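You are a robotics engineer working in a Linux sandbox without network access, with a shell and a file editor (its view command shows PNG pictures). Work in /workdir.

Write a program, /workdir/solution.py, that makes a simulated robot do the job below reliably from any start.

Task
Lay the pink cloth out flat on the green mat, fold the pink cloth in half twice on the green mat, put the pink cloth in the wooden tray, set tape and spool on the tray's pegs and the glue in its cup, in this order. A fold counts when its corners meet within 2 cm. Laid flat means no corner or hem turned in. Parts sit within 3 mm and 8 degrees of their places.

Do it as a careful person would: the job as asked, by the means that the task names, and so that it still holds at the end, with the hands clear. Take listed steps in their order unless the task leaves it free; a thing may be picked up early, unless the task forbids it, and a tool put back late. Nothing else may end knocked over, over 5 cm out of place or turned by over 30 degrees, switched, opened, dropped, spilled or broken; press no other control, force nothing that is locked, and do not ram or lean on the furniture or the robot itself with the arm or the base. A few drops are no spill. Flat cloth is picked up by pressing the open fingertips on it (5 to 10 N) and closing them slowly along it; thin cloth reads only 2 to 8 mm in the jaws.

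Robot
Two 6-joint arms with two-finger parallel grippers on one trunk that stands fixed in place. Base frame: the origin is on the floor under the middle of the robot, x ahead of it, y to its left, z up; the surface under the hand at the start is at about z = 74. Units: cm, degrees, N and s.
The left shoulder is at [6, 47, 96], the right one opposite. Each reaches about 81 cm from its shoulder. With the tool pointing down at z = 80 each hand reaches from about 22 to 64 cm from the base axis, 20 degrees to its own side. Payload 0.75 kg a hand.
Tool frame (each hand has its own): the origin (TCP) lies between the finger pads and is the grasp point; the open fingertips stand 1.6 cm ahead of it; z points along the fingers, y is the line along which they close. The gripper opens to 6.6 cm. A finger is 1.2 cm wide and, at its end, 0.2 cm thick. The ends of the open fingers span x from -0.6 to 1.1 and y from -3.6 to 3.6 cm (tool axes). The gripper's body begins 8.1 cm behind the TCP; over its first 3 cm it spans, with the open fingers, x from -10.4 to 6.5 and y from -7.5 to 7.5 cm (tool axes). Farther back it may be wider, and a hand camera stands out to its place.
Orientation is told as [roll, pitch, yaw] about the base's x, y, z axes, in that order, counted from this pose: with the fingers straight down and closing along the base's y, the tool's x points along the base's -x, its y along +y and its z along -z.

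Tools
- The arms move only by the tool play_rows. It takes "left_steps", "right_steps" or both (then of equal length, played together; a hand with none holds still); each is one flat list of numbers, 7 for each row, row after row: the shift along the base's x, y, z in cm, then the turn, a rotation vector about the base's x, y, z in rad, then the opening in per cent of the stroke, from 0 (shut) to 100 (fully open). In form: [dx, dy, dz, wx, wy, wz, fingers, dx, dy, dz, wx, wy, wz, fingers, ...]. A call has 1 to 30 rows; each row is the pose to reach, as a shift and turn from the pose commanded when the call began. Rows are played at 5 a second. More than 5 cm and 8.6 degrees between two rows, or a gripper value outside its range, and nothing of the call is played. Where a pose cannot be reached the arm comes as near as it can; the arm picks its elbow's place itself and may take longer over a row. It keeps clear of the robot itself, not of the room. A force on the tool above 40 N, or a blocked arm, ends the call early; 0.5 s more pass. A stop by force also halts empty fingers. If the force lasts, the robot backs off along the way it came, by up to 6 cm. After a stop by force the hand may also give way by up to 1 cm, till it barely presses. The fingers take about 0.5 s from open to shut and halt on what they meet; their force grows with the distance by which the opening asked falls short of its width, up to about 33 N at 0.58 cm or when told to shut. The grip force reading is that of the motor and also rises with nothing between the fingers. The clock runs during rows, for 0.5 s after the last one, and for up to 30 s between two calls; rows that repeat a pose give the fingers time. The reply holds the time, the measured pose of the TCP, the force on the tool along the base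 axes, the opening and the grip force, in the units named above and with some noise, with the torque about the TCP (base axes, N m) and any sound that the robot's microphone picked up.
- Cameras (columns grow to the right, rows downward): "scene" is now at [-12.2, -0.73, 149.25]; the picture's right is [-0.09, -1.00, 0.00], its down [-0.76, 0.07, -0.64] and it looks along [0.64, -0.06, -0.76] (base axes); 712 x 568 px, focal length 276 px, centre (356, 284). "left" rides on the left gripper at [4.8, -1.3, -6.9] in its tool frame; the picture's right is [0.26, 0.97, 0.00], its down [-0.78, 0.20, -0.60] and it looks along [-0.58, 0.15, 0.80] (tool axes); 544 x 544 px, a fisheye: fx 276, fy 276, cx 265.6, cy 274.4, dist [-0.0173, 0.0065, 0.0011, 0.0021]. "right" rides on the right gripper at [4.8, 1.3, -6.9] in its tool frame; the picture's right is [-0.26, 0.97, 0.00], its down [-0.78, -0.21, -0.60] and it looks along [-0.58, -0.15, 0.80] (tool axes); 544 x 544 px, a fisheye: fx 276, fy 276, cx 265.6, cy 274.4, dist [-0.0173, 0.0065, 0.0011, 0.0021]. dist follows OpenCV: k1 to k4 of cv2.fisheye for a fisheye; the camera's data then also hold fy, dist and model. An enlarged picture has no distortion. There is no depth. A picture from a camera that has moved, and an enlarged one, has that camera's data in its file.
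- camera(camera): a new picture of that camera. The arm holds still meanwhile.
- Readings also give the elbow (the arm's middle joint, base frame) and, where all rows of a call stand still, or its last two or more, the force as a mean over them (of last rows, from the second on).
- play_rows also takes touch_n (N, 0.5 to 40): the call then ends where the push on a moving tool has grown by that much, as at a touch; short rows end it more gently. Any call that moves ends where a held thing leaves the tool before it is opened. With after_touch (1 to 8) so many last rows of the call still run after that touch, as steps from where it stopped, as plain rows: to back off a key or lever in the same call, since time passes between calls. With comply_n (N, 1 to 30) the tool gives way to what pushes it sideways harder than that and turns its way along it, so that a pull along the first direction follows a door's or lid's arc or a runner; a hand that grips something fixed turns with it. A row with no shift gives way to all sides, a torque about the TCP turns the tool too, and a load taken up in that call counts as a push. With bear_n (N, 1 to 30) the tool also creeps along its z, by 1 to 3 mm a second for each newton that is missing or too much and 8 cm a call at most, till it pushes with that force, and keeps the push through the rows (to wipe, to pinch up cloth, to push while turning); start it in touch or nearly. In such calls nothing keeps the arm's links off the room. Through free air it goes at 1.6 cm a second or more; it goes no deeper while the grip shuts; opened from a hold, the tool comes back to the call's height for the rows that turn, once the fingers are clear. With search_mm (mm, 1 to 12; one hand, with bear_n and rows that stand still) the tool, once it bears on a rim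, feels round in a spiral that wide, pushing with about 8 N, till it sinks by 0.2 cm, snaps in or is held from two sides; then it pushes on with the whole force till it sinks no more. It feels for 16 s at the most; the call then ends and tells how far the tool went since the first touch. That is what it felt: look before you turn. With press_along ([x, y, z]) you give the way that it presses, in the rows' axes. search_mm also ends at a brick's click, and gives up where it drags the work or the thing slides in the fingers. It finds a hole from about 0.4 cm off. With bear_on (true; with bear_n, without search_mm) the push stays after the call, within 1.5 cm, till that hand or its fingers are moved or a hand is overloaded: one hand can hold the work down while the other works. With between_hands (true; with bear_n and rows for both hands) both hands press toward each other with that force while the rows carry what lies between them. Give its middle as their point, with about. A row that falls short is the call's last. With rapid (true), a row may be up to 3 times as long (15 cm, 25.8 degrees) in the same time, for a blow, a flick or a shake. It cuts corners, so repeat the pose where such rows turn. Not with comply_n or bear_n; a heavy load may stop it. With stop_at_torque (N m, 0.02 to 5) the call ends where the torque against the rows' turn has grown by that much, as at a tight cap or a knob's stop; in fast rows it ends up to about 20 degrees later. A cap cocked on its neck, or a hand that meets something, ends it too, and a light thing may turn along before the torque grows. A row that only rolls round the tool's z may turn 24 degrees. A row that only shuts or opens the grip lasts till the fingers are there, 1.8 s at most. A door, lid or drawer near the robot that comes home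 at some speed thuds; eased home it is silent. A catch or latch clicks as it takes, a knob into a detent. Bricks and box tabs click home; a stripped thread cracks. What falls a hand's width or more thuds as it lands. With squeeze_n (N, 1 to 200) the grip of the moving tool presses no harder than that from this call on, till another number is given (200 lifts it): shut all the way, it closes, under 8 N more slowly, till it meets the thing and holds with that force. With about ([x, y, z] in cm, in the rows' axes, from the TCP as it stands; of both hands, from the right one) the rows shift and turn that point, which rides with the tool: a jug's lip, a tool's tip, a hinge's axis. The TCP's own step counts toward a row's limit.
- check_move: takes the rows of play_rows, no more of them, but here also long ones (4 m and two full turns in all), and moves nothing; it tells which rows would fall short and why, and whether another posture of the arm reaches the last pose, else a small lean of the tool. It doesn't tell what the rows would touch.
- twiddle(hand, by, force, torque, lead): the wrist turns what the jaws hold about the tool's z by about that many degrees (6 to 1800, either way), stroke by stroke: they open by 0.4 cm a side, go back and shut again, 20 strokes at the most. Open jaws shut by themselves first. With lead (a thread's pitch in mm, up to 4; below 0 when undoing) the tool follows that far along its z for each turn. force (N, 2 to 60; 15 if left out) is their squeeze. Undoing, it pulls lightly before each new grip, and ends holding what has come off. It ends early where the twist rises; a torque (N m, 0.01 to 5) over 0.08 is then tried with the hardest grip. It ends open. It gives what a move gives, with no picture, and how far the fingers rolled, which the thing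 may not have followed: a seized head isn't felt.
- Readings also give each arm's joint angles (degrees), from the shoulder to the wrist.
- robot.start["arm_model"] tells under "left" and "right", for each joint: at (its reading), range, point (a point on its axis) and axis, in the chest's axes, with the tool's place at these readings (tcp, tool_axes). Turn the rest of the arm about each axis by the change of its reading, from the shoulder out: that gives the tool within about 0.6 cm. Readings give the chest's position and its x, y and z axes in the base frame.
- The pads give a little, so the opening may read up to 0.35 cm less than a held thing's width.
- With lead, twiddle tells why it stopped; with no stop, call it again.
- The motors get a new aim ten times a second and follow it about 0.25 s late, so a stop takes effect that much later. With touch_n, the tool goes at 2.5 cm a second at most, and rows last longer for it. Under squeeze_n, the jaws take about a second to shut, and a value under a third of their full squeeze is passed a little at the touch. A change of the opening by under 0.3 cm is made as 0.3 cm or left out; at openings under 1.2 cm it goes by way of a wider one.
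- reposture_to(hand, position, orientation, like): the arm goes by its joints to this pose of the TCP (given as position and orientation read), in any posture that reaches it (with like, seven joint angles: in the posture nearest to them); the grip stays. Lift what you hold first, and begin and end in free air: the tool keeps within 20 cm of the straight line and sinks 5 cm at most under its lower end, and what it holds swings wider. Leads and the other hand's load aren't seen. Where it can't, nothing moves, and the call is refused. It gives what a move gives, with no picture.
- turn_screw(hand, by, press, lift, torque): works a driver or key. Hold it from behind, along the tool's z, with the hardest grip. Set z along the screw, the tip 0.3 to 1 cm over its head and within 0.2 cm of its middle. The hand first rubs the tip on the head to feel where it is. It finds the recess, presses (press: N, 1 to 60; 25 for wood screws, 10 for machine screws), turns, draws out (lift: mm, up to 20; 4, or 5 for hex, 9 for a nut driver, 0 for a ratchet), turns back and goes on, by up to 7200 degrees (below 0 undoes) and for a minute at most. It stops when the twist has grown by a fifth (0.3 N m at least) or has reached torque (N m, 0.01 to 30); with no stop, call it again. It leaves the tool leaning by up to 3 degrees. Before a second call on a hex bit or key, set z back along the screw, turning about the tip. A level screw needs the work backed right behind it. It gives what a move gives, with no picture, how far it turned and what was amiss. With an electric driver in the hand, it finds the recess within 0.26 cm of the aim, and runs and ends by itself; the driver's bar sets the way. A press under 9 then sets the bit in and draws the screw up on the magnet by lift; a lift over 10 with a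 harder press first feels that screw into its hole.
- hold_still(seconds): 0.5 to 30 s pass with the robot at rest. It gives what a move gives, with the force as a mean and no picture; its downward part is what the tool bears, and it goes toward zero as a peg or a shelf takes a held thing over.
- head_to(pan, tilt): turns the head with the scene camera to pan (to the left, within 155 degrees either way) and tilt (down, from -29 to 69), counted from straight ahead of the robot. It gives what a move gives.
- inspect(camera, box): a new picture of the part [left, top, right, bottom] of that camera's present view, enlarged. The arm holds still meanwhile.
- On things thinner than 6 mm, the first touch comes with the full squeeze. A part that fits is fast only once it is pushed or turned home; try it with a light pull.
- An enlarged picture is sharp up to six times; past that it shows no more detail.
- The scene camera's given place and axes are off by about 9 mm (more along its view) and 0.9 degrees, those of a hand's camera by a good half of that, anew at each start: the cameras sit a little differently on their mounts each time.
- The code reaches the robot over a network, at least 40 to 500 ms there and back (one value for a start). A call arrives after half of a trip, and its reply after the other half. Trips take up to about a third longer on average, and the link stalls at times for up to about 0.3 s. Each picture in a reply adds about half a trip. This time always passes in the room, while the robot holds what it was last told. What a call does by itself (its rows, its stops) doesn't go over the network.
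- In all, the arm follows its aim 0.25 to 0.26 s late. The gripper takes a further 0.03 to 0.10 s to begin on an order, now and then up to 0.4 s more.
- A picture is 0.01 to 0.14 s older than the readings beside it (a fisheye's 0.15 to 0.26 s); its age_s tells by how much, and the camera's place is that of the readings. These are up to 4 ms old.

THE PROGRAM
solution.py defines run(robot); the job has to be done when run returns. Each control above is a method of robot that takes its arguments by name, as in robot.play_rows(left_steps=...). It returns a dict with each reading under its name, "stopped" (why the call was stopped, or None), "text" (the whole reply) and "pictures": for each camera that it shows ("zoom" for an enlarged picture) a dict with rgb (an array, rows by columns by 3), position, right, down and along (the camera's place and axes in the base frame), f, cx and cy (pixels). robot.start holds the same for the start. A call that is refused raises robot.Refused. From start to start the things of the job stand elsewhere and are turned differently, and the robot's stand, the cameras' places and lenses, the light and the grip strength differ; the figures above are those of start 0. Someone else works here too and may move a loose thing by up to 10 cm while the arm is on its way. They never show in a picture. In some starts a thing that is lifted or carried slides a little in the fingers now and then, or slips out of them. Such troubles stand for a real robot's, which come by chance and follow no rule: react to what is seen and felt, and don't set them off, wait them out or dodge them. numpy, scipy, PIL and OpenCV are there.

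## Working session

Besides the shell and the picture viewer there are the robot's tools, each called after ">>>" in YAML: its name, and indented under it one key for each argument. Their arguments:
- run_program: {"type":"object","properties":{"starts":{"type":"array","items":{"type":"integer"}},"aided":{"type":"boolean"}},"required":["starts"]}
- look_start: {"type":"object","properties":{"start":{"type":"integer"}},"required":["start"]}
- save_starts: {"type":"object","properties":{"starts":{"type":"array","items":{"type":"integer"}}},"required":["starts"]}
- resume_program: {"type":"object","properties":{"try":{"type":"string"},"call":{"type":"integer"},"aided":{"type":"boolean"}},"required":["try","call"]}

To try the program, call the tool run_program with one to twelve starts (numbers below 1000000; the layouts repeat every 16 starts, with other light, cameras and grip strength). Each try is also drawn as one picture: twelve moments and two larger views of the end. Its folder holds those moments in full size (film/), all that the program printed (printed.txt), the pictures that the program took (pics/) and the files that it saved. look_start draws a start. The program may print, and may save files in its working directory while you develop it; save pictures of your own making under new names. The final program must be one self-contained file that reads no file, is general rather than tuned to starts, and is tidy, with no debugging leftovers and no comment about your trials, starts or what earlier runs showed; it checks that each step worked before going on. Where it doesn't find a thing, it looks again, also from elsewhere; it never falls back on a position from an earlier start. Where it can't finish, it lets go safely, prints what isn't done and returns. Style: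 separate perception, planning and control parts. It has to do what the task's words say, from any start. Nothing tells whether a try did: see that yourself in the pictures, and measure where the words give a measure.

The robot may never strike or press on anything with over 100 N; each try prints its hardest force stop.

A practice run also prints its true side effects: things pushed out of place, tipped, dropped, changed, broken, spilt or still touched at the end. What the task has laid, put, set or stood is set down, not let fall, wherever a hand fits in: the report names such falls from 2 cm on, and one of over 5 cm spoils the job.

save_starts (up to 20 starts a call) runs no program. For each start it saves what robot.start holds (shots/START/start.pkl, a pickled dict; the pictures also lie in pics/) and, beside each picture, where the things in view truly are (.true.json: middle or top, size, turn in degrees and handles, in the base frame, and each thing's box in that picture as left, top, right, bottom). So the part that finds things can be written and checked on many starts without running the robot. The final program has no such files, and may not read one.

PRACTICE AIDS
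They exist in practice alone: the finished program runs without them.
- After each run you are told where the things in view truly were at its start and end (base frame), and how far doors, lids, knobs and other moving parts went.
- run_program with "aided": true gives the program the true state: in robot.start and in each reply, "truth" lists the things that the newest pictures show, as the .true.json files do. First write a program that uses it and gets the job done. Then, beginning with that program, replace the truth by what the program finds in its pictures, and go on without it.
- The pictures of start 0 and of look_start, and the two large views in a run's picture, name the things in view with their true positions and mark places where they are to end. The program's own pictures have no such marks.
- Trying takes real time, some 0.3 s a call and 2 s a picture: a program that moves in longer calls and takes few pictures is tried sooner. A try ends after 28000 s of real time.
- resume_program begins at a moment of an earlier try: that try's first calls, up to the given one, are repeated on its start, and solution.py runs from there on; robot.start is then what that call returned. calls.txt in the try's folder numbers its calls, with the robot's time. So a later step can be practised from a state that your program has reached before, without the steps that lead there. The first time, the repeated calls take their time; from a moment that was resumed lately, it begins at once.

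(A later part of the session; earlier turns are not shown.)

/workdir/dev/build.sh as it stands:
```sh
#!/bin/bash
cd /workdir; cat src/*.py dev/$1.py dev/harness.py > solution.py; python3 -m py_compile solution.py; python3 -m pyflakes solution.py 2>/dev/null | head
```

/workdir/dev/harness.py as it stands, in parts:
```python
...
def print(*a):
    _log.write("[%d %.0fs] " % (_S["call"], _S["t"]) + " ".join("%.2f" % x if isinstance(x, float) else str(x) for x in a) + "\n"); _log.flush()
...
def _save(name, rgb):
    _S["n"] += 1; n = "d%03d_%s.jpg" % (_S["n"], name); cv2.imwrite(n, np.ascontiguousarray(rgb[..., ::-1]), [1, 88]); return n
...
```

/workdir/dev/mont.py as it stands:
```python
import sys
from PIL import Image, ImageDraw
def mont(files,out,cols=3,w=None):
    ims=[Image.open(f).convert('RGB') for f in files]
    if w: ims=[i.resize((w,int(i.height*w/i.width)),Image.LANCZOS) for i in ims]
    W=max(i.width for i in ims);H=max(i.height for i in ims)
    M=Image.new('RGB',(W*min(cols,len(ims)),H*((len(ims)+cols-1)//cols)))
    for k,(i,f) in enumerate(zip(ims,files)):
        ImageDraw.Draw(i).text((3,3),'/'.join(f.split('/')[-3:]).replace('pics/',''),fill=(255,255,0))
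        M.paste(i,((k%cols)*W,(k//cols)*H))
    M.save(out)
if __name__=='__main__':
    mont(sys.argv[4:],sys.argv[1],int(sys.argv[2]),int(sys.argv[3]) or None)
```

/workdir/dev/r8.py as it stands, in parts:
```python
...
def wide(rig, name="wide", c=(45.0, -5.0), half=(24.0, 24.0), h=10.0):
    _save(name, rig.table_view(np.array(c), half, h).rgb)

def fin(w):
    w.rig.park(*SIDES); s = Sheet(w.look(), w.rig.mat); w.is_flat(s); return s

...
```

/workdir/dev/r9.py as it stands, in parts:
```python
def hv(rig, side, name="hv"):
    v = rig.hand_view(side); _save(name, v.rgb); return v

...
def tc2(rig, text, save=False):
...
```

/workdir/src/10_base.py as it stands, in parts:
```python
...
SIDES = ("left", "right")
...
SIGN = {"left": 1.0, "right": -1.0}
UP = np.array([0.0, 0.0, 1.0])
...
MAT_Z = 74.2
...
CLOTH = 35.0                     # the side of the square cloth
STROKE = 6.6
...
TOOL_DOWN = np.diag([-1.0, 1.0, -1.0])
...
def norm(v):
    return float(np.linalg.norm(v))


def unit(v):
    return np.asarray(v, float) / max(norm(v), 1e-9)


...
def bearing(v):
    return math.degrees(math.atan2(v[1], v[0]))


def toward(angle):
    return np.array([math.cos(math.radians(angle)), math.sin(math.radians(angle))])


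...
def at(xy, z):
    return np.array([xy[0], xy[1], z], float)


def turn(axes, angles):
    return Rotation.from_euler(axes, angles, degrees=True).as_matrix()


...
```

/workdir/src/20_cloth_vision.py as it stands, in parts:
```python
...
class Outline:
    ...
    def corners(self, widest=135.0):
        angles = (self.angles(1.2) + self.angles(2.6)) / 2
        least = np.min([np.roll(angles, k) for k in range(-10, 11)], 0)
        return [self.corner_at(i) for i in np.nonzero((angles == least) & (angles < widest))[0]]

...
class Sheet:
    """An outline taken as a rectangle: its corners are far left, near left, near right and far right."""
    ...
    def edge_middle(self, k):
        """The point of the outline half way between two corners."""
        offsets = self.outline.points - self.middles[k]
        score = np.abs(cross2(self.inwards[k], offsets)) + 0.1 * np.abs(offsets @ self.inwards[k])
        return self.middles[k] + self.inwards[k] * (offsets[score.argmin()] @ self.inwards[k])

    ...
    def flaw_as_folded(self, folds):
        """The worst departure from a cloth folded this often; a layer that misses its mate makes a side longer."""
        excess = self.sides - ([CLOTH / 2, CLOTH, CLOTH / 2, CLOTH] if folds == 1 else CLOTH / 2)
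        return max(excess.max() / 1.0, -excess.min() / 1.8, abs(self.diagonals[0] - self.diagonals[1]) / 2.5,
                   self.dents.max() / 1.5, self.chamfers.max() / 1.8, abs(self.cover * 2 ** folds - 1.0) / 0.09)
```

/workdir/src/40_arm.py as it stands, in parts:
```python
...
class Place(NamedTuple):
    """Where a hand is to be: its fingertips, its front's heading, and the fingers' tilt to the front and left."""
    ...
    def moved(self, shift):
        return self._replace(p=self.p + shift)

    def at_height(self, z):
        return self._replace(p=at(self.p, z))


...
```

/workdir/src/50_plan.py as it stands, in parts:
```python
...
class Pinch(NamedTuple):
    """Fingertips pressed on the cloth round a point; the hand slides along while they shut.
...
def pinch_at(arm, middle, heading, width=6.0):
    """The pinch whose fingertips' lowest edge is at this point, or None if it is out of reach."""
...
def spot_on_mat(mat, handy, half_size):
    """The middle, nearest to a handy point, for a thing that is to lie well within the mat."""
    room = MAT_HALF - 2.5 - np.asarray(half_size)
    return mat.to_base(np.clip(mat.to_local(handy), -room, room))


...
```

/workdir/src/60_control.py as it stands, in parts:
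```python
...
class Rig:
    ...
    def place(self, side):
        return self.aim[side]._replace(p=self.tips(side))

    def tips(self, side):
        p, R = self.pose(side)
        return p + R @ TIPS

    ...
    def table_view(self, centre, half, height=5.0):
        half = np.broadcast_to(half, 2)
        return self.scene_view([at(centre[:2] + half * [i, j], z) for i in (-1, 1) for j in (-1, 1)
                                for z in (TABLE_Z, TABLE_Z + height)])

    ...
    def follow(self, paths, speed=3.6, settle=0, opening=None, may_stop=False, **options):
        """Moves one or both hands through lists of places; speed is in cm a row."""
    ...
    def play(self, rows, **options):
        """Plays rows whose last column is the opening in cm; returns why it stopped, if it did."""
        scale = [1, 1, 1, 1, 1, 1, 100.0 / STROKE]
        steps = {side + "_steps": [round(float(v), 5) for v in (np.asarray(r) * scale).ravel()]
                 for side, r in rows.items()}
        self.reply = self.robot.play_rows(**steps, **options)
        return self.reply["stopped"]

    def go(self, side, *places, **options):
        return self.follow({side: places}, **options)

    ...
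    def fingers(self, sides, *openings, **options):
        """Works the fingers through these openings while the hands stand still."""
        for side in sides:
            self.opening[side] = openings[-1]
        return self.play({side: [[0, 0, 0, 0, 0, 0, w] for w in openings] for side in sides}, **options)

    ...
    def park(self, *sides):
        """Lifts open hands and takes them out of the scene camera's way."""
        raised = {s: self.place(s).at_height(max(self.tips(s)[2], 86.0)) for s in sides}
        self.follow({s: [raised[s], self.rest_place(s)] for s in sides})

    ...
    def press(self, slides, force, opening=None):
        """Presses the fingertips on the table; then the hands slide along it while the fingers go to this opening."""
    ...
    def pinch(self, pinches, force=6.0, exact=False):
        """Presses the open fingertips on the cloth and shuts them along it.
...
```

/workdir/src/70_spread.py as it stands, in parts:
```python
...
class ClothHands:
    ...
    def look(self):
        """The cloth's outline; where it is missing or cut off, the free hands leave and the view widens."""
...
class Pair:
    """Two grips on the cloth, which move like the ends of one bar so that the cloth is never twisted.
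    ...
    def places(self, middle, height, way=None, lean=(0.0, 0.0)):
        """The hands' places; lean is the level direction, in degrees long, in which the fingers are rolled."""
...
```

View /tmp/m.png

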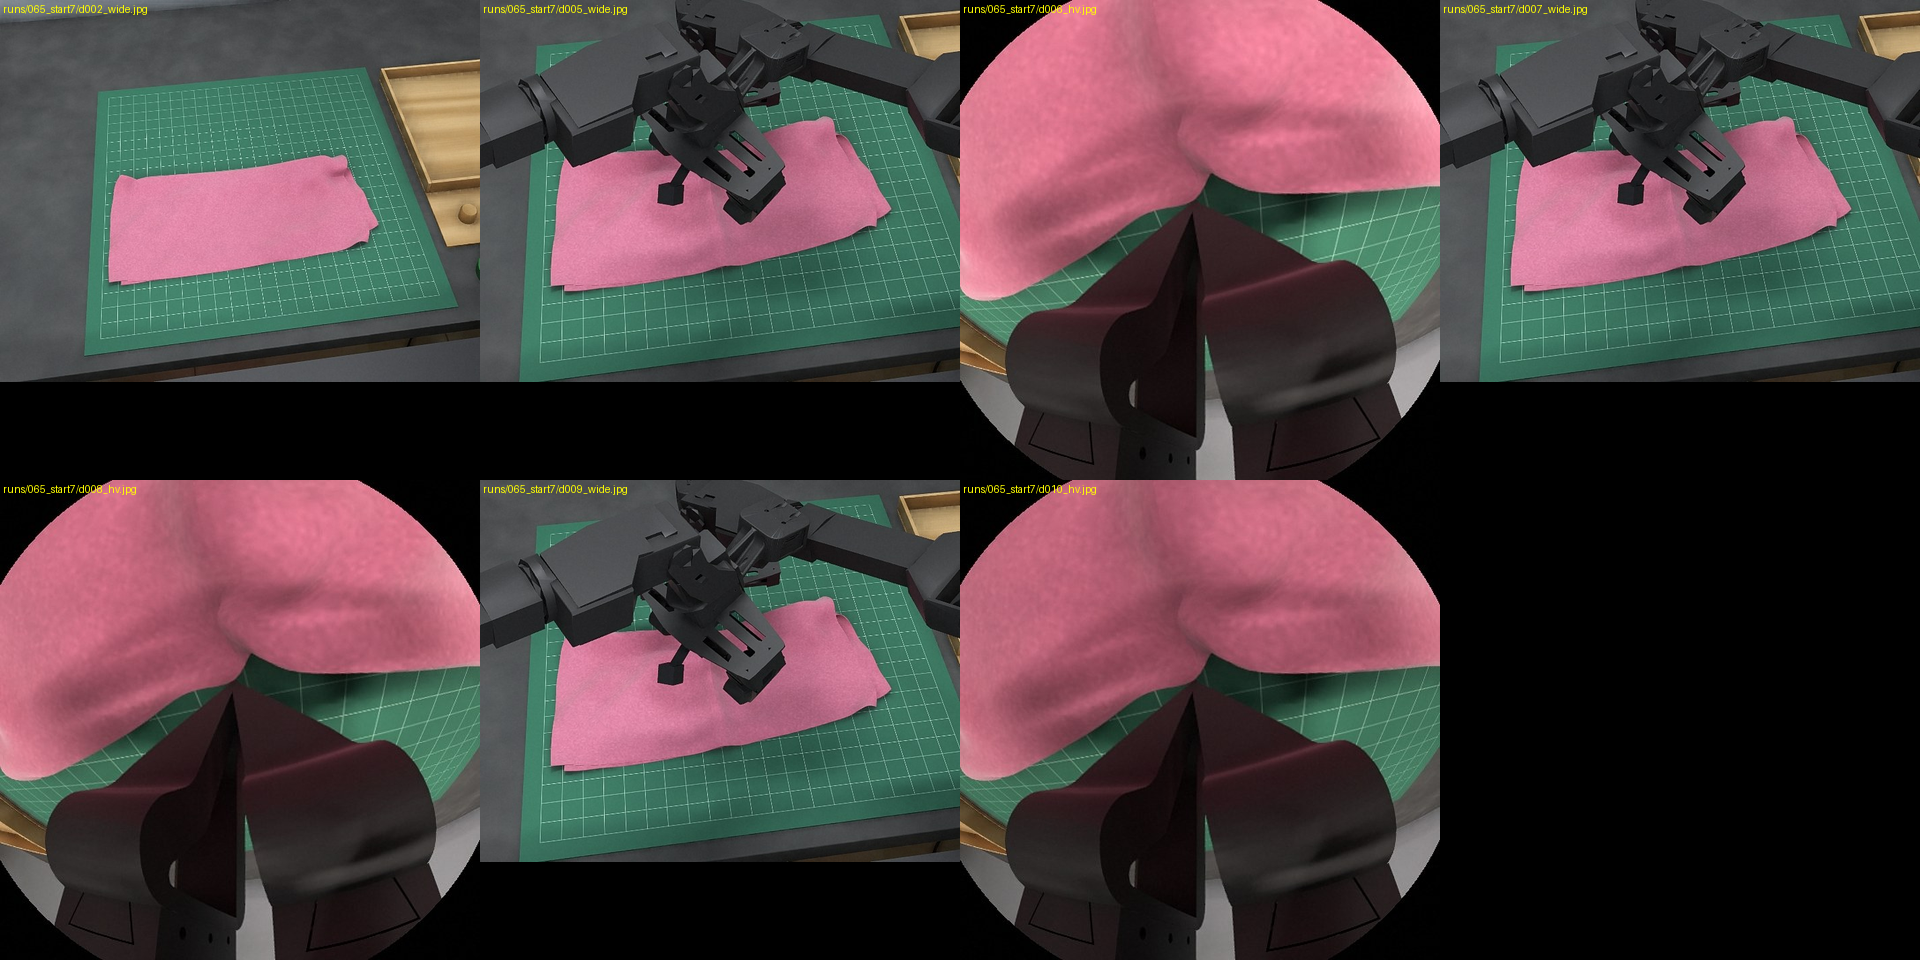

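```bash
cd /workdir; cat >> dev/r8.py <<'EOF'

def relay5(w, width=4.0, k=1, stretch=2.0, margin=0.85, pressed=True, low=1.0, force=2.0, tilt=0.0, fwd=1.5):
    rig = w.rig; sh = Sheet(w.look(), rig.mat); mid = sh.corners.mean(0)
    cs = dict(zip(SIDES, (sh.corners[1], sh.corners[2]) if k == 1 else (sh.corners[0], sh.corners[3]))); pins = {}
    depth = width / 2 + margin * 1.41
    for x in SIDES:
        n = unit(mid - cs[x]); opts = [p for p in (pinch_at(rig.arms[x], cs[x] + depth * n, bearing(f * n), width) for f in (1, -1)) if p]
        pins[x] = opts[0]
    rig.follow({x: [p.place.moved(8 * UP)] for x, p in pins.items()}, opening=width)
    rig.pinch(pins)
    pair = Pair(rig); inset = (depth + width / 2) / 1.41; pair.span = CLOTH - 2 * inset + 0.6; H = CLOTH - inset
    back = toward(rig.mat.yaw) * (1 if k == 1 else -1); middle = spot_on_mat(rig.mat, (45.5, -2.0), CLOTH / 2); end = middle - back * (CLOTH / 2 - inset)
    start = np.array([72.0 if k == 1 else 24.0, middle[1]])
    pair.follow(pair.places(pair.middle, 8.0, pair.way), pair.places(middle, H + 3.5), pair.places(start, H + 2.5), settle=3)
    wide(rig, "hang", (start[0], -2), (6, 26), 36); c = _tc(); print("   hang sides", np.linalg.norm(c - np.roll(c, -1, 0), axis=1))
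    pair.follow(pair.places(start - 2 * back, H - 1.0), pair.places(end + 9.0 * back, 6.0), pair.places(end, low), speed=2.5, settle=1)
    out = {x: fwd * unit(SIGN[x] * toward(pair.square) - back) for x in SIDES}
    if pressed: rig.press(out, force, width + 0.5)
    else: pair.follow({x: rig.place(x).moved(at(out[x], 0.0)) for x in SIDES}, speed=1.1, opening=width)
    fin(w)
    sh = Sheet(w.look(), rig.mat)
    for j in ((1, 2) if k == 1 else (0, 3)): _save("zoom", rig.table_view(sh.corners[j], 7.0, 2.0).rgb)
EOF
cat > dev/queue <<'EOF'
relay5(w,k=3), relay5(w,k=1), relay5(w,k=3,pressed=False,low=2.0,fwd=3.0)
EOF
dev/build.sh r8
```

```text
(no output)
```

>>> resume_program:
  try: "049_start7"
  call: 63
  aided: true

```text
start 7: the program ran to its end; ended at 153 s after 2 calls; force stops 0; side effects: none; picture: runs/066_start7/film.png
truly, at the start (base frame, cm): pink cloth middle [47.5, 32.1, 76.5], its own corners [[36.7, 33.5, 74.3], [43.6, 27.7, 74.1], [43.6, 23.8, 74.6], [50.9, 37.3, 74.1]], 20% lying open; green mat top [49.0, -10.0, 74.2], turned -90.0 degrees; wooden tray top [56.0, -47.0, 74.5], turned -90.0 degrees; narrow green tape roll middle [29.9, -39.7, 74.8], turned -175.0 degrees; copper wire spool middle [30.6, -46.9, 76.0], turned 172.0 degrees; small white glue bottle middle [30.0, -54.9, 78.7], turned -167.0 degrees; wooden tray middle [51.5, -47.0, 75.7], turned -90.0 degrees
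truly, at the end (base frame, cm): pink cloth middle [45.6, -6.5, 74.3], its own corners [[27.6, 11.0, 74.5], [62.9, 11.0, 74.3], [62.8, -24.1, 74.6], [28.7, -23.4, 74.3]], 98% lying open; green mat top [49.0, -10.0, 74.2], turned -90.0 degrees; wooden tray top [56.0, -47.0, 74.5], turned -90.0 degrees; narrow green tape roll middle [29.9, -39.7, 74.8], turned -175.0 degrees; copper wire spool middle [30.6, -46.9, 76.0], turned 172.0 degrees; small white glue bottle middle [30.0, -54.9, 78.7], turned -167.0 degrees; wooden tray middle [51.5, -47.0, 75.7], turned -90.0 degrees
EXC                            ~~~~^^^^^^
  File "<string>", line 1, in <module>
  File "solution.py", line 2084, in relay5
    pins[x] = opts[0]
              ~~~~^^^
IndexError: list index out of range
```

```bash
cd /workdir; grep -hv "pressed\|look\|Place" runs/066_start7/log.txt | cut -c1-220 | head -22; rm -f /tmp/m.png; python3 dev/mont.py /tmp/m.png 4 400 $(ls runs/066_start7/d0* | grep "zoom\|hang\|d003\|d009\|d015")
```

```text
[2 152s] Traceback (most recent call last):
  File "solution.py", line 2187, in run
    try: _run(_Robot(robot))
         ~~~~^^^^^^^^^^^^^^^
  File "solution.py", line 1886, in run
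    rig = _restore(robot, "049"); w = Spreader(rig); print(q[0]); eval(q[0])
                                                                  ~~~~^^^^^^
  File "<string>", line 1, in <module>
  File "solution.py", line 2084, in relay5
    pins[x] = opts[0]
              ~~~~^^^
IndexError: list index out of range

[2 152s] real time 2Traceback (most recent call last):
  File "/workdir/dev/mont.py", line 13, in <module>
    mont(sys.argv[4:],sys.argv[1],int(sys.argv[2]),int(sys.argv[3]) or None)
    ~~~~^^^^^^^^^^^^^^^^^^^^^^^^^^^^^^^^^^^^^^^^^^^^^^^^^^^^^^^^^^^^^^^^^^^^
  File "/workdir/dev/mont.py", line 6, in mont
    W=max(i.width for i in ims);H=max(i.height for i in ims)
ValueError: max() iterable argument is empty
```

View /tmp/m.png

```text
The path /tmp/m.png does not exist. Please provide a valid path.
```

```bash
cd /workdir; cat > dev/queue <<'EOF'
relay5(w), relay5(w,width=5.0), relay5(w,pressed=False,low=2.0,fwd=3.0)
EOF
```

```text
(no output)
```

>>> resume_program:
  try: "049_start7"
  call: 63
  aided: true

```text
start 7: the program ran to its end; ended at 178 s after 10 calls; force stops 0; side effects: kit cloth is still touched; picture: runs/067_start7/film.png
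truly, at the start (base frame, cm): pink cloth middle [47.5, 32.1, 76.5], its own corners [[36.7, 33.5, 74.3], [43.6, 27.7, 74.1], [43.6, 23.8, 74.6], [50.9, 37.3, 74.1]], 20% lying open; green mat top [49.0, -10.0, 74.2], turned -90.0 degrees; wooden tray top [56.0, -47.0, 74.5], turned -90.0 degrees; narrow green tape roll middle [29.9, -39.7, 74.8], turned -175.0 degrees; copper wire spool middle [30.6, -46.9, 76.0], turned 172.0 degrees; small white glue bottle middle [30.0, -54.9, 78.7], turned -167.0 degrees; wooden tray middle [51.5, -47.0, 75.7], turned -90.0 degrees
truly, at the end (base frame, cm): pink cloth middle [62.7, -4.3, 79.2], its own corners [[55.2, 8.6, 94.3], [70.5, 9.5, 74.3], [72.4, -23.8, 74.1], [54.0, -9.8, 74.3]], 48% lying open; green mat top [49.0, -10.0, 74.2], turned -90.0 degrees; wooden tray top [56.0, -47.0, 74.5], turned -90.0 degrees; narrow green tape roll middle [29.9, -39.7, 74.8], turned -175.0 degrees; copper wire spool middle [30.6, -46.9, 76.0], turned 172.0 degrees; small white glue bottle middle [30.0, -54.9, 78.7], turned -167.0 degrees; wooden tray middle [51.5, -47.0, 75.7], turned -90.0 degrees
EXC ^^^^
  File "solution.py", line 1097, in follow
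    raise Trouble(stopped)
<run_path>.Trouble: stopped in row 10 (right hand): the held thing left the tool; the commanded pose is now the measured one
```

```bash
cd /workdir; grep -hv "pressed\|look\|Place" runs/067_start7/log.txt | cut -c1-220 | head -22; rm -f /tmp/m.png; python3 dev/mont.py /tmp/m.png 4 400 $(ls runs/067_start7/d0* | grep "zoom\|hang\|d003\|d009\|d015")
```

```text
[7 169s]   pinch left [29.73 10.42] head -44 tilt 0 swing 0.00 err [-0.19 -0.27  0.09] roll 0.1 w 0.21 F [-2.6, 4.1, 9.6]
[7 169s]   pinch right [ 30.36 -19.85] head 46 tilt 0 swing 0.00 err [0.19 0.29 0.18] roll -0.2 w 0.18 F [-2.2, -1.9, 9.1]
[9 174s]    hang sides [25.4  34.67 27.18 27.43]
[10 178s]    STOP stopped in row 10 (right hand): the held thing left the tool; the commanded pose is now the measured one
[10 178s] Traceback (most recent call last):
  File "solution.py", line 2187, in run
    try: _run(_Robot(robot))
         ~~~~^^^^^^^^^^^^^^^
  File "solution.py", line 1886, in run
    rig = _restore(robot, "049"); w = Spreader(rig); print(q[0]); eval(q[0])
                                                                  ~~~~^^^^^^
  File "<string>", line 1, in <module>
  File "solution.py", line 2092, in relay5
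    pair.follow(pair.places(start - 2 * back, H - 1.0), pair.places(end + 9.0 * back, 6.0), pair.places(end, low), speed=2.5, settle=1)
    ~~~~~~~~~~~^^^^^^^^^^^^^^^^^^^^^^^^^^^^^^^^^^^^^^^^^^^^^^^^^^^^^^^^^^^^^^^^^^^^^^^^^^^^^^^^^^^^^^^^^^^^^^^^^^^^^^^^^^^^^^^^^^^^^^^^
  File "solution.py", line 1339, in follow
    self.rig.follow({side: [step[side] for step in steps] for side in SIDES}, **options)
    ~~~~~~~~~~~~~~~^^^^^^^^^^^^^^^^^^^^^^^^^^^^^^^^^^^^^^^^^^^^^^^^^^^^^^^^^^^^^^^^^^^^^
  File "solution.py", line 1097, in follow
    raise Trouble(stopped)
<run_path>.Trouble: stopped in row 10 (right hand): the held thing left the tool; the commanded pose is now the measured one
```

View /tmp/m.png

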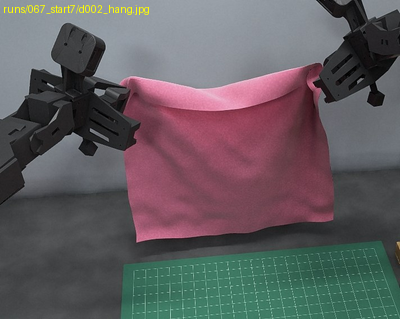

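```bash
cd /workdir; cat >> dev/r8.py <<'EOF'

def relay6(w, d=9.0, s=2.2, width=5.0, k=1, stretch=1.0, step=None, lean=15.0, pics=True):
    rig = w.rig; sh = Sheet(w.look(), rig.mat)
    n = sh.inwards[k]; cs = dict(zip(SIDES, (sh.corners[1], sh.corners[2]) if k == 1 else (sh.corners[0], sh.corners[3])))
    t = unit(cs["right"] - cs["left"])
    pins = {x: pinch_at(rig.arms[x], cs[x] + d * n + SIGN[x] * s * t, bearing(SIGN[x] * t), width) for x in SIDES}
    rig.follow({x: [p.place.moved(8 * UP)] for x, p in pins.items()}, opening=width)
    rig.pinch(pins)
    pair = Pair(rig); pair.span += stretch; H = CLOTH - d - width / 2; f = d - width / 2; step = 0.7 * f if step is None else step
    trail = toward(rig.mat.yaw) * (1 if k == 1 else -1); middle = spot_on_mat(rig.mat, (45.5, -2.0), CLOTH / 2) + 1.5 * trail
    end = middle + trail * (CLOTH / 2 - H + 1.5)
    pair.follow(pair.places(pair.middle, 8.0, pair.way), pair.places(middle, H + 3.5), pair.places(end + (H + 3.0) * trail, H + 2.5), settle=3)
    pair.follow(pair.places(end + (H - 2.0) * trail, H - 2.0), pair.places(end + 4.0 * trail, f + 3.5), pair.places(end, f + 1.3, None, -lean * trail), speed=2.5, settle=1)
    pair.follow(pair.places(end + 0.6 * step * trail, 0.7 * f, None, -lean * trail), pair.places(end + step * trail, 1.5, None, -lean * trail), speed=1.5, settle=1)
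    if pics: wide(rig, "low", (42, -2), (20, 24), 8)
    rig.fingers(SIDES, 2.5)
    rig.follow({x: [rig.place(x).moved(7 * UP)] for x in SIDES}, speed=1.5)
    fin(w)

def pull(w, k=1, extra=2.0, force=2.0, d=1.6, s=1.8, out=0.7):
    rig = w.rig; sh = Sheet(w.look(), rig.mat)
    n = toward(rig.mat.yaw) * (1 if k == 1 else -1); cs = dict(zip(SIDES, (sh.corners[1], sh.corners[2]) if k == 1 else (sh.corners[0], sh.corners[3])))
    t = unit(cs["right"] - cs["left"])
    pins = {x: pinch_at(rig.arms[x], cs[x] + d * n + SIGN[x] * s * t, bearing(SIGN[x] * t), 0.0) for x in SIDES}
    rig.follow({x: [p.place.moved(8 * UP), p.place.moved(0.8 * UP)] for x, p in pins.items()}, opening=0.0, settle=1)
    run = {x: CLOTH - norm(sh.corners[j] - sh.corners[j + 1]) + extra for x, j in zip(SIDES, (0, 2))}
    steps = min(int(max(run.values()) / 0.8) + 1, 19); shares = np.r_[np.zeros(10), np.linspace(0, 1, steps + 1)[1:], 1]
    rig.play({x: np.c_[np.outer(shares, -n * run[x] - SIGN[x] * out * t), np.zeros((len(shares), 5))] for x in SIDES}, bear_n=force, press_along=[0, 0, -1])
    print("dragged", run, [rig.tips(x) - pins[x].place.p for x in SIDES])
    rig.follow({x: [rig.place(x).moved(5 * UP)] for x in SIDES}, speed=1.5)
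    fin(w)
EOF
cat > dev/queue <<'EOF'
relay6(w), pull(w), relay6(w,step=2.5), pull(w), relay6(w,d=7.0,width=4.0), pull(w)
EOF
dev/build.sh r8
```

```text
(no output)
```

>>> resume_program:
  try: "049_start7"
  call: 63
  aided: true

```text
start 7: the program ran to its end; ended at 298 s after 58 calls; force stops 0; side effects: none; picture: runs/068_start7/film.png
truly, at the start (base frame, cm): pink cloth middle [47.5, 32.1, 76.5], its own corners [[36.7, 33.5, 74.3], [43.6, 27.7, 74.1], [43.6, 23.8, 74.6], [50.9, 37.3, 74.1]], 20% lying open; green mat top [49.0, -10.0, 74.2], turned -90.0 degrees; wooden tray top [56.0, -47.0, 74.5], turned -90.0 degrees; narrow green tape roll middle [29.9, -39.7, 74.8], turned -175.0 degrees; copper wire spool middle [30.6, -46.9, 76.0], turned 172.0 degrees; small white glue bottle middle [30.0, -54.9, 78.7], turned -167.0 degrees; wooden tray middle [51.5, -47.0, 75.7], turned -90.0 degrees
truly, at the end (base frame, cm): pink cloth middle [39.1, -6.5, 74.4], its own corners [[24.1, 9.5, 74.1], [53.2, 13.0, 74.3], [58.2, -21.7, 74.3], [27.1, -25.7, 74.6]], 91% lying open; green mat top [49.0, -10.0, 74.2], turned -90.0 degrees; wooden tray top [56.0, -47.0, 74.5], turned -90.0 degrees; narrow green tape roll middle [29.9, -39.7, 74.8], turned -175.0 degrees; copper wire spool middle [30.6, -46.9, 76.0], turned 172.0 degrees; small white glue bottle middle [30.0, -54.9, 78.7], turned -167.0 degrees; wooden tray middle [51.5, -47.0, 75.7], turned -90.0 degrees
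```

```bash
cd /workdir; grep -hv "pressed\|look\|Place\|pinch" runs/068_start7/log.txt | cut -c1-220 | head -22; rm -f /tmp/m.png; python3 dev/mont.py /tmp/m.png 6 320 $(ls runs/068_start7/d0* | grep "low\|d003\|d005\|d008\|d010\|d013\|d015")
```

```text
[1 152s] relay6(w), pull(w), relay6(w,step=2.5), pull(w), relay6(w,d=7.0,width=4.0), pull(w)
[13 185s]   flat? False flaw 10.62 cover 0.619 sides [21.2  35.23 22.56 34.52] diag [41.03 41.29] dents [0.21 0.55 0.1  0.47] cham [0.24 0.5  1.71 0.91] ext 20.0 TRUE open 0.63 sides [22.7 33.6 21.1 34.9] z [0.  0.1 0.  
[16 197s] dragged {'left': 15.769549353214288, 'right': 14.466833803517432} [array([-15.49,   0.3 ,   0.12]), array([-14.05,  -0.6 ,   0.16])]
[19 202s]   flat? False flaw 1.08 cover 0.997 sides [34.68 35.34 35.29 34.69] diag [49.   49.99] dents [0.12 0.22 0.2  0.36] cham [0.25 0.22 1.51 0.94] ext 22.2 TRUE open 1.0 sides [35.5 34.2 33.3 35. ] z [0.  0.2 0.  0.
[32 232s]   flat? False flaw 9.79 cover 0.639 sides [22.47 35.83 22.27 34.3 ] diag [40.83 42.33] dents [0.2  0.28 0.17 0.52] cham [0.17 0.54 0.6  0.98] ext 20.4 TRUE open 0.65 sides [21.2 35.  20.5 35. ] z [0.  0.  0.8 0
[35 244s] dragged {'left': 14.530498766137352, 'right': 14.756680498277337} [array([-13.95,  -0.18,   0.16]), array([-14.33,  -0.59,   0.22])]
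[38 249s]   flat? False flaw 9.27 cover 0.785 sides [32.57 35.84 22.95 35.1 ] diag [40.92 48.34] dents [0.56 0.17 0.13 0.55] cham [ 0.39  1.23 -0.27  1.15] ext 22.8 TRUE open 0.8 sides [31.3 35.5 20.8 35.2] z [0.  0.  0.
[52 281s]   flat? False flaw 11.92 cover 0.613 sides [19.51 34.75 23.6  34.45] diag [41.16 40.26] dents [0.31 0.2  0.09 0.47] cham [0.2  0.29 0.73 0.95] ext 19.4 TRUE open 0.63 sides [17.8 34.8 21.4 35.2] z [0.  0.  0.4 
[55 292s] dragged {'left': 17.477722409838755, 'right': 13.417817276720896} [array([-17.24,   0.35,  -0.01]), array([-13.17,  -0.58,   0.21])]
[58 298s]   flat? False flaw 4.00 cover 0.900 sides [29.8  34.82 33.78 34.48] diag [47.52 46.44] dents [0.43 0.2  0.15 0.44] cham [ 0.23 -0.55  0.33  0.97] ext 26.3 TRUE open 0.91 sides [29.3 35.3 31.4 35.1] z [ 0.  -0.2
[58 298s] real time 316
```

View /tmp/m.png

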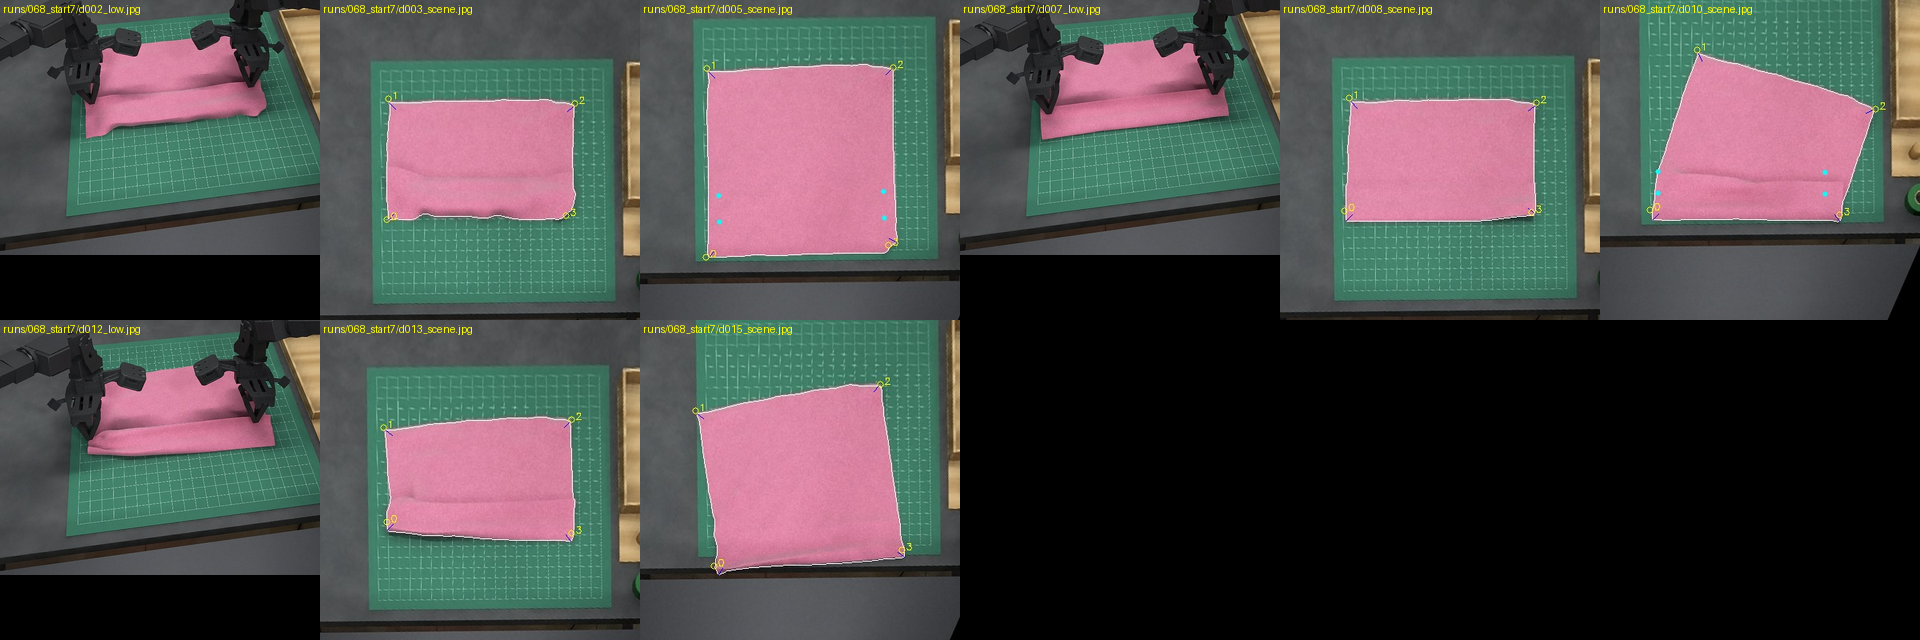

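```bash
cd /workdir; cat >> dev/r9.py <<'EOF'

def f2(w, how, inset=2.0, h=11.0, far=12.0, force=6.0, stretch=1.5, drag=6.0, pics=True):
    rig = w.rig; sh = Sheet(w.look(), rig.mat); n = sh.inwards[3]; M = sh.edge_middle(3); N = sh.edge_middle(1); along = unit(N - M)
    pin = pinch_at(rig.arms["right"], M + inset * along, bearing(-along), 6.0)
    tc2(rig, "strip")
    def right():
        rig.go("right", pin.place.moved(8 * UP), opening=6.0); rig.pinch({"right": pin}, force)
    def tilted(p, z, tilt=28.0): return Place(at(p, MAT_Z + z), bearing(-along), tilt)
    if how == "plain":
        p = N - inset * along; R = turn("ZY", [bearing(-along), -28.0]) @ TOOL_DOWN
        left = Pinch(tilted(p, 0.0).moved(-R @ [0.55, 0, 0]), p, 6.0)
        rig.follow({"right": [pin.place.moved(8 * UP)], "left": [left.place.moved(8 * UP)]}, opening=6.0)
        rig.pinch({"right": pin, "left": left}, force)
    if how == "ridge":
        right(); rig.go("right", rig.place("right").at_height(MAT_Z + h), speed=1.5, settle=2); grip = rig.tips("right"); tc2(rig, "tent", pics)
        L = norm(N - M) - inset; H = h + 2.5; run = math.sqrt(max(L * L - H * H, 1.0)); u = far / L
        ridge = tilted(grip[:2] + u * run * along, max((1 - u) * H - 2.8, 0.8), 40.0)
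        rig.go("left", *[ridge.moved(at(5.0 * along, rise)) for rise in (14.0, 5.0)], opening=STROKE, settle=2)
        if pics: hv(rig, "left")
        rig.go("left", ridge, speed=1.5, settle=2)
        if pics: hv(rig, "left")
        rig.fingers(["left"], *np.linspace(5.5, 0.0, 6), 0.0)
    if how == "doze":
        left = pinch_at(rig.arms["left"], N - 1.7 * along, bearing(-along) - 90.0, 5.0)._replace(slide=-1.5 * along)
        rig.go("left", left.place.moved(8 * UP), opening=5.0); rig.pinch({"left": left}, force)
        rig.go("left", rig.place("left").moved(at(2.0 * along, 1.5))._replace(roll=25.0), speed=1.5); right()
    tc2(rig, "held", pics)
    pair = Pair(rig); pair.tilts = {s: rig.aim[s].tilt for s in SIDES}
    pair.span = (far if how == "ridge" else pair.span) + stretch
    extra = 25.0 * toward(pair.way + 180.0) * (how == "doze")
    def P(m, z, way, lean=np.zeros(2)):
        a, b = pair.places(m, z, way, lean), pair.places(m, z, way, lean + extra); return {"left": b["left"], "right": a["right"]}
    pair.follow(P(pair.middle, 11.0, pair.way), speed=2.5, settle=1); tc2(rig, "11 up", pics)
    pair.follow(P(pair.middle, 19.0, pair.way), speed=2.5, settle=3); tc2(rig, "hang", pics)
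    back = toward(pair.way - 90.0); end = np.array([42.5, -14.0]); lean = 28.0 * back
    pair.follow(P(end + (14.5 + drag) * back, 17.0, pair.way), speed=2.5, settle=3)
    pair.follow(P(end + (drag + 1.5) * back, 3.8, pair.way, lean), P(end, 1.3, pair.way, lean), speed=2.0, settle=1); tc2(rig, "end")
    rig.fingers(SIDES, 3.0)
    pair.follow(*[{s: rig.place(s).moved(at(-2.5 * back, rise)) for s in SIDES} for rise in (2.5, 8.0)], speed=1.5)
    rig.park(*SIDES); tc2(rig, "free", True); Sheet(w.look(), rig.mat).flaw_as_folded(2)
EOF
cat > dev/queue <<'EOF'
f2(w,"plain",inset=2.3,force=8.0)
f2(w,"ridge")
f2(w,"doze")
EOF
dev/build.sh r9
```

```text
(no output)
```

>>> resume_program:
  try: "065_start7"
  call: 87
  aided: true

```text
start 7: the program ran to its end; ended at 232 s after 20 calls; force stops 0; side effects: none; picture: runs/069_start7/film.png
truly, at the start (base frame, cm): pink cloth middle [47.5, 32.1, 76.5], its own corners [[36.7, 33.5, 74.3], [43.6, 27.7, 74.1], [43.6, 23.8, 74.6], [50.9, 37.3, 74.1]], 20% lying open; green mat top [49.0, -10.0, 74.2], turned -90.0 degrees; wooden tray top [56.0, -47.0, 74.5], turned -90.0 degrees; narrow green tape roll middle [29.9, -39.7, 74.8], turned -175.0 degrees; copper wire spool middle [30.6, -46.9, 76.0], turned 172.0 degrees; small white glue bottle middle [30.0, -54.9, 78.7], turned -167.0 degrees; wooden tray middle [51.5, -47.0, 75.7], turned -90.0 degrees
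truly, at the end (base frame, cm): pink cloth middle [44.1, -9.2, 75.3], its own corners [[34.3, -0.7, 74.9], [42.9, -1.3, 74.3], [46.2, -5.0, 74.5], [36.2, -6.5, 75.4]], 26% lying open; green mat top [49.0, -10.0, 74.2], turned -90.0 degrees; wooden tray top [56.0, -47.0, 74.5], turned -90.0 degrees; narrow green tape roll middle [29.9, -39.7, 74.8], turned -175.0 degrees; copper wire spool middle [30.6, -46.9, 76.0], turned 172.0 degrees; small white glue bottle middle [30.0, -54.9, 78.7], turned -167.0 degrees; wooden tray middle [51.5, -47.0, 75.7], turned -90.0 degrees
```

>>> resume_program:
  try: "065_start7"
  call: 87
  aided: true

```text
start 7: the program ran to its end; ended at 236 s after 20 calls; force stops 0; side effects: kit cloth is still touched; picture: runs/070_start7/film.png
truly, at the start (base frame, cm): pink cloth middle [47.5, 32.1, 76.5], its own corners [[36.7, 33.5, 74.3], [43.6, 27.7, 74.1], [43.6, 23.8, 74.6], [50.9, 37.3, 74.1]], 20% lying open; green mat top [49.0, -10.0, 74.2], turned -90.0 degrees; wooden tray top [56.0, -47.0, 74.5], turned -90.0 degrees; narrow green tape roll middle [29.9, -39.7, 74.8], turned -175.0 degrees; copper wire spool middle [30.6, -46.9, 76.0], turned 172.0 degrees; small white glue bottle middle [30.0, -54.9, 78.7], turned -167.0 degrees; wooden tray middle [51.5, -47.0, 75.7], turned -90.0 degrees
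truly, at the end (base frame, cm): pink cloth middle [39.5, -6.3, 82.2], its own corners [[27.4, -5.1, 78.8], [41.0, -0.9, 75.7], [39.6, -13.1, 74.3], [24.0, -5.2, 84.2]], 20% lying open; wooden tray top [56.0, -47.0, 74.5], turned -90.0 degrees; narrow green tape roll middle [29.9, -39.7, 74.8], turned -175.0 degrees; copper wire spool middle [30.6, -46.9, 76.0], turned 172.0 degrees; small white glue bottle middle [30.0, -54.9, 78.7], turned -167.0 degrees
EXC ^^^^^
  File "solution.py", line 1097, in follow
    raise Trouble(stopped)
<run_path>.Trouble: stopped in row 4 (right hand): the held thing left the tool; the commanded pose is now the measured one
```

>>> resume_program:
  try: "065_start7"
  call: 87
  aided: true

```text
start 7: the program ran to its end; ended at 239 s after 23 calls; force stops 0; side effects: none; picture: runs/071_start7/film.png
truly, at the start (base frame, cm): pink cloth middle [47.5, 32.1, 76.5], its own corners [[36.7, 33.5, 74.3], [43.6, 27.7, 74.1], [43.6, 23.8, 74.6], [50.9, 37.3, 74.1]], 20% lying open; green mat top [49.0, -10.0, 74.2], turned -90.0 degrees; wooden tray top [56.0, -47.0, 74.5], turned -90.0 degrees; narrow green tape roll middle [29.9, -39.7, 74.8], turned -175.0 degrees; copper wire spool middle [30.6, -46.9, 76.0], turned 172.0 degrees; small white glue bottle middle [30.0, -54.9, 78.7], turned -167.0 degrees; wooden tray middle [51.5, -47.0, 75.7], turned -90.0 degrees
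truly, at the end (base frame, cm): pink cloth middle [37.9, -7.4, 75.3], its own corners [[30.5, -4.6, 74.8], [34.6, 7.3, 75.2], [37.2, -24.0, 75.4], [27.2, -10.6, 75.4]], 32% lying open; green mat top [49.0, -10.0, 74.2], turned -90.0 degrees; wooden tray top [56.0, -47.0, 74.5], turned -90.0 degrees; narrow green tape roll middle [29.9, -39.7, 74.8], turned -175.0 degrees; copper wire spool middle [30.6, -46.9, 76.0], turned 172.0 degrees; small white glue bottle middle [30.0, -54.9, 78.7], turned -167.0 degrees; wooden tray middle [51.5, -47.0, 75.7], turned -90.0 degrees
```

```bash
cd /workdir; ls runs | tail -3; for r in $(ls -d runs/0*_start7 | tail -3); do grep -hv "pressed\|look\|Place\|real" $r/log.txt | cut -c1-200 | head -14; done; rm -f /tmp/m.png; python3 dev/mont.py /tmp/m.png 5 380 $(for r in $(ls -d runs/0*_start7 | tail -3); do ls $r/d0* | grep "wide\|hv"; done)
```

```text
069_start7
070_start7
071_start7
[1 195s] f2(w,"plain",inset=2.3,force=8.0)
[3 195s]   TC strip L [0.3 1.5 0.4] R [-2.3  2.1 -0.5] L-R [-3.1  34.6   0.25] gap 36.6 at [34.55 12.09  0.7 ] [array([32.8, 43.2, 29.3]), array([ 32.9, -43.3,  28.9])] [2.5, 2.5]
[7 212s]   pinch right [48.84 -5.39] head 4 tilt 2 swing 0.00 err [-0.19 -0.08  0.25] roll 1.2 w 0.31 F [-8.2, -6.5, 9.4]
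[7 212s]   pinch left [37.18 -6.12] head 4 tilt 28 swing 0.00 err [0.28 0.02 0.16] roll -3.2 w 0.18 F [0.4, 4.2, 10.4]
[8 212s]   TC held L [0.4 1.6 0.4] R [-2.9  2.9 -0.6] L-R [-6.45 29.75  0.4 ] gap 32.9 at [33.05  8.59  0.9 ] [array([37.9, -6.1,  0.3]), array([48.8, -5.4,  0.2])] [0.18, 0.31]
[10 214s]   TC 11 up L [0.5 1.4 0.1] R [-3.3  3.  -0.5] L-R [-5.1 23.3  0.2] gap 26.3 at [35.45  6.29  0.5 ] [array([37.5, -5.3,  8. ]), array([48.8, -5. ,  9.4])] [0.18, 0.31]
[12 217s]   TC hang L [-5.6 -2.3  2.8] R [-6.3  3.   3.6] L-R [-2.85  4.75 -0.4 ] gap 10.5 at [36.35 -4.81  2.8 ] [array([38.1, -6.2, 19. ]), array([49.7, -5.3, 18.9])] [0.18, 0.31]
[15 224s]   TC end L [-8.1  0.   0.3] R [-9.  -2.1  0.9] L-R [-2.95  4.65 -0.3 ] gap 12.1 at [34.45  0.59  0.3 ] [array([ 37. , -13.8,   1.2]), array([ 48.8, -14.1,   1.3])] [0.18, 0.31]
[19 232s]   TC free L [-8.6  0.6  0.6] R [-10.   -1.5   0.9] L-R [-2.6   4.75 -0.35] gap 12.7 at [33.95  1.19  0.6 ] [array([30.9, 42.7, 26.4]), array([ 32.5, -43.1,  28.5])] [2.96, 3.02]
[20 232s]   folded? 2 flaw 4.73 cover 0.260 sides [22.23 15.93 15.51 19.97] diag [28.64 22.69] dents [1.   0.24 0.13 0.29] cham [2.97 0.2  0.83 0.21] ext 15.6 TRUE gap 12.7 rel [[-0.2, 0.4, 0.6], [8.4
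[1 195s] f2(w,"ridge")
[3 195s]   TC strip L [0.3 1.5 0.4] R [-2.3  2.1 -0.5] L-R [-3.1  34.6   0.25] gap 36.6 at [34.55 12.09  0.7 ] [array([32.8, 43.2, 29.3]), array([ 32.9, -43.3,  28.9])] [2.5, 2.5]
[7 211s]   pinch right [49.15 -5.4 ] head 3 tilt 4 swing 0.00 err [0.45 0.15 0.23] roll 0.5 w 0.18 F [-2.0, -2.7, 8.6]
[9 214s]   TC tent L [ 0.5 -0.6 -0.2] R [-1.7  3.4 -0.5] L-R [-4.   32.5   0.55] gap 34.9 at [36.05 10.09  0.8 ] [array([32.6, 43.3, 29.2]), array([49.4, -5.4,  8.3])] [2.5, 0.18]
[15 229s]   TC held L [-0.2 -4.5 -0.4] R [-1.4  4.3 -0.5] L-R [-3.8  29.    0.55] gap 33.7 at [36.05  4.99  0.7 ] [array([44.3, -7.4,  2.2]), array([50. , -6.4,  8.1])] [0.21, 0.18]
[17 231s]   TC 11 up L [-1.3 -6.8 -0.7] R [-2.7  6.  -0.1] L-R [-4.4 21.1  1. ] gap 28.0 at [34.95  0.99  0.7 ] [array([42.8, -5.6,  9.1]), array([52.4, -4. , 10.8])] [0.21, 0.18]
[19 234s]   TC hang L [ -3.1 -10.2   2. ] R [-6.7  5.4  8.4] L-R [ 2.2  6.8 -1.3] gap 14.7 at [38.75 -7.81  3.9 ] [array([42.9, -6.9, 18.6]), array([53.1, -5. , 18.7])] [0.21, 0.18]
[20 236s]    STOP stopped in row 4 (right hand): the held thing left the tool; the commanded pose is now the measured one
[20 236s] Traceback (most recent call last):
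  File "solution.py", line 2078, in run
    try: _run(_Robot(robot))
         ~~~~^^^^^^^^^^^^^^^
  File "solution.py", line 1886, in run
    rig = _restore(robot, "049"); w = Spreader(rig); print(q[0]); eval(q[0])
[1 195s] f2(w,"doze")
[3 195s]   TC strip L [0.3 1.5 0.4] R [-2.3  2.1 -0.5] L-R [-3.1  34.6   0.25] gap 36.6 at [34.55 12.09  0.7 ] [array([32.8, 43.2, 29.3]), array([ 32.9, -43.3,  28.9])] [2.5, 2.5]
[6 207s]   pinch left [36.53 -6.15] head -87 tilt 14 swing 0.00 err [ 1.24 -0.41  0.08] roll 0.6 w 0.52 F [-8.8, 11.4, 7.8]
[10 218s]   pinch right [49.15 -5.4 ] head 3 tilt 4 swing 0.00 err [ 0.38 -0.62  0.17] roll 1.0 w 0.00 F [-8.1, -8.6, 9.4]
[11 218s]   TC held L [0.4 1.7 0.2] R [-3.   1.7 -0.5] L-R [-4.1  34.1  -0.05] gap 36.2 at [34.35 12.19  0.3 ] [array([36.4, -6.2,  0.4]), array([49.9, -6. ,  0.1])] [0.16, 0.0]
[13 220s]   TC 11 up L [-4.2 -5.4 -0.6] R [-9.  10.2 -0.7] L-R [-3.4  26.3   0.05] gap 34.6 at [29.65  4.99  0.1 ] [array([35.7, -6.3, 10.4]), array([50.5, -5.5, 10.1])] [0.16, 0.0]
[15 223s]   TC hang L [ -5.4 -16.8   4.7] R [-8.5 18.9  6.6] L-R [-3.95 16.35 -0.65] gap 34.6 at [28.55 -6.31  5.7 ] [array([35.6, -6.5, 18.8]), array([50.6, -6.2, 18.3])] [0.16, 0.0]
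[18 230s]   TC end L [ -4.8 -11.7  -0.8] R [-9.7 14.  -0.1] L-R [ 0.15 18.35 -0.45] gap 31.3 at [29.55 -2.51  0.3 ] [array([ 34.5, -14.2,   1. ]), array([ 49.9, -14.6,   1.3])] [0.16, 0.0]
[22 238s]   TC free L [ -4.1 -11.9  -0.4] R [-10.   13.4   0. ] L-R [ 0.35 18.65 -0.4 ] gap 31.4 at [30.15 -2.71  0.5 ] [array([33.2, 42.8, 30. ]), array([ 33.3, -43.1,  28.7])] [2.96, 2.99]
[23 238s]   folded? 2 flaw 15.55 cover 0.324 sides [15.05 30.56  0.13 33.05] diag [33.03 30.64] dents [0.04 0.48 0.   1.79] cham [4.03 1.03 0.   0.  ] ext 21.8 TRUE gap 31.4 rel [[-3.3, -11.3, 0.5], [
```

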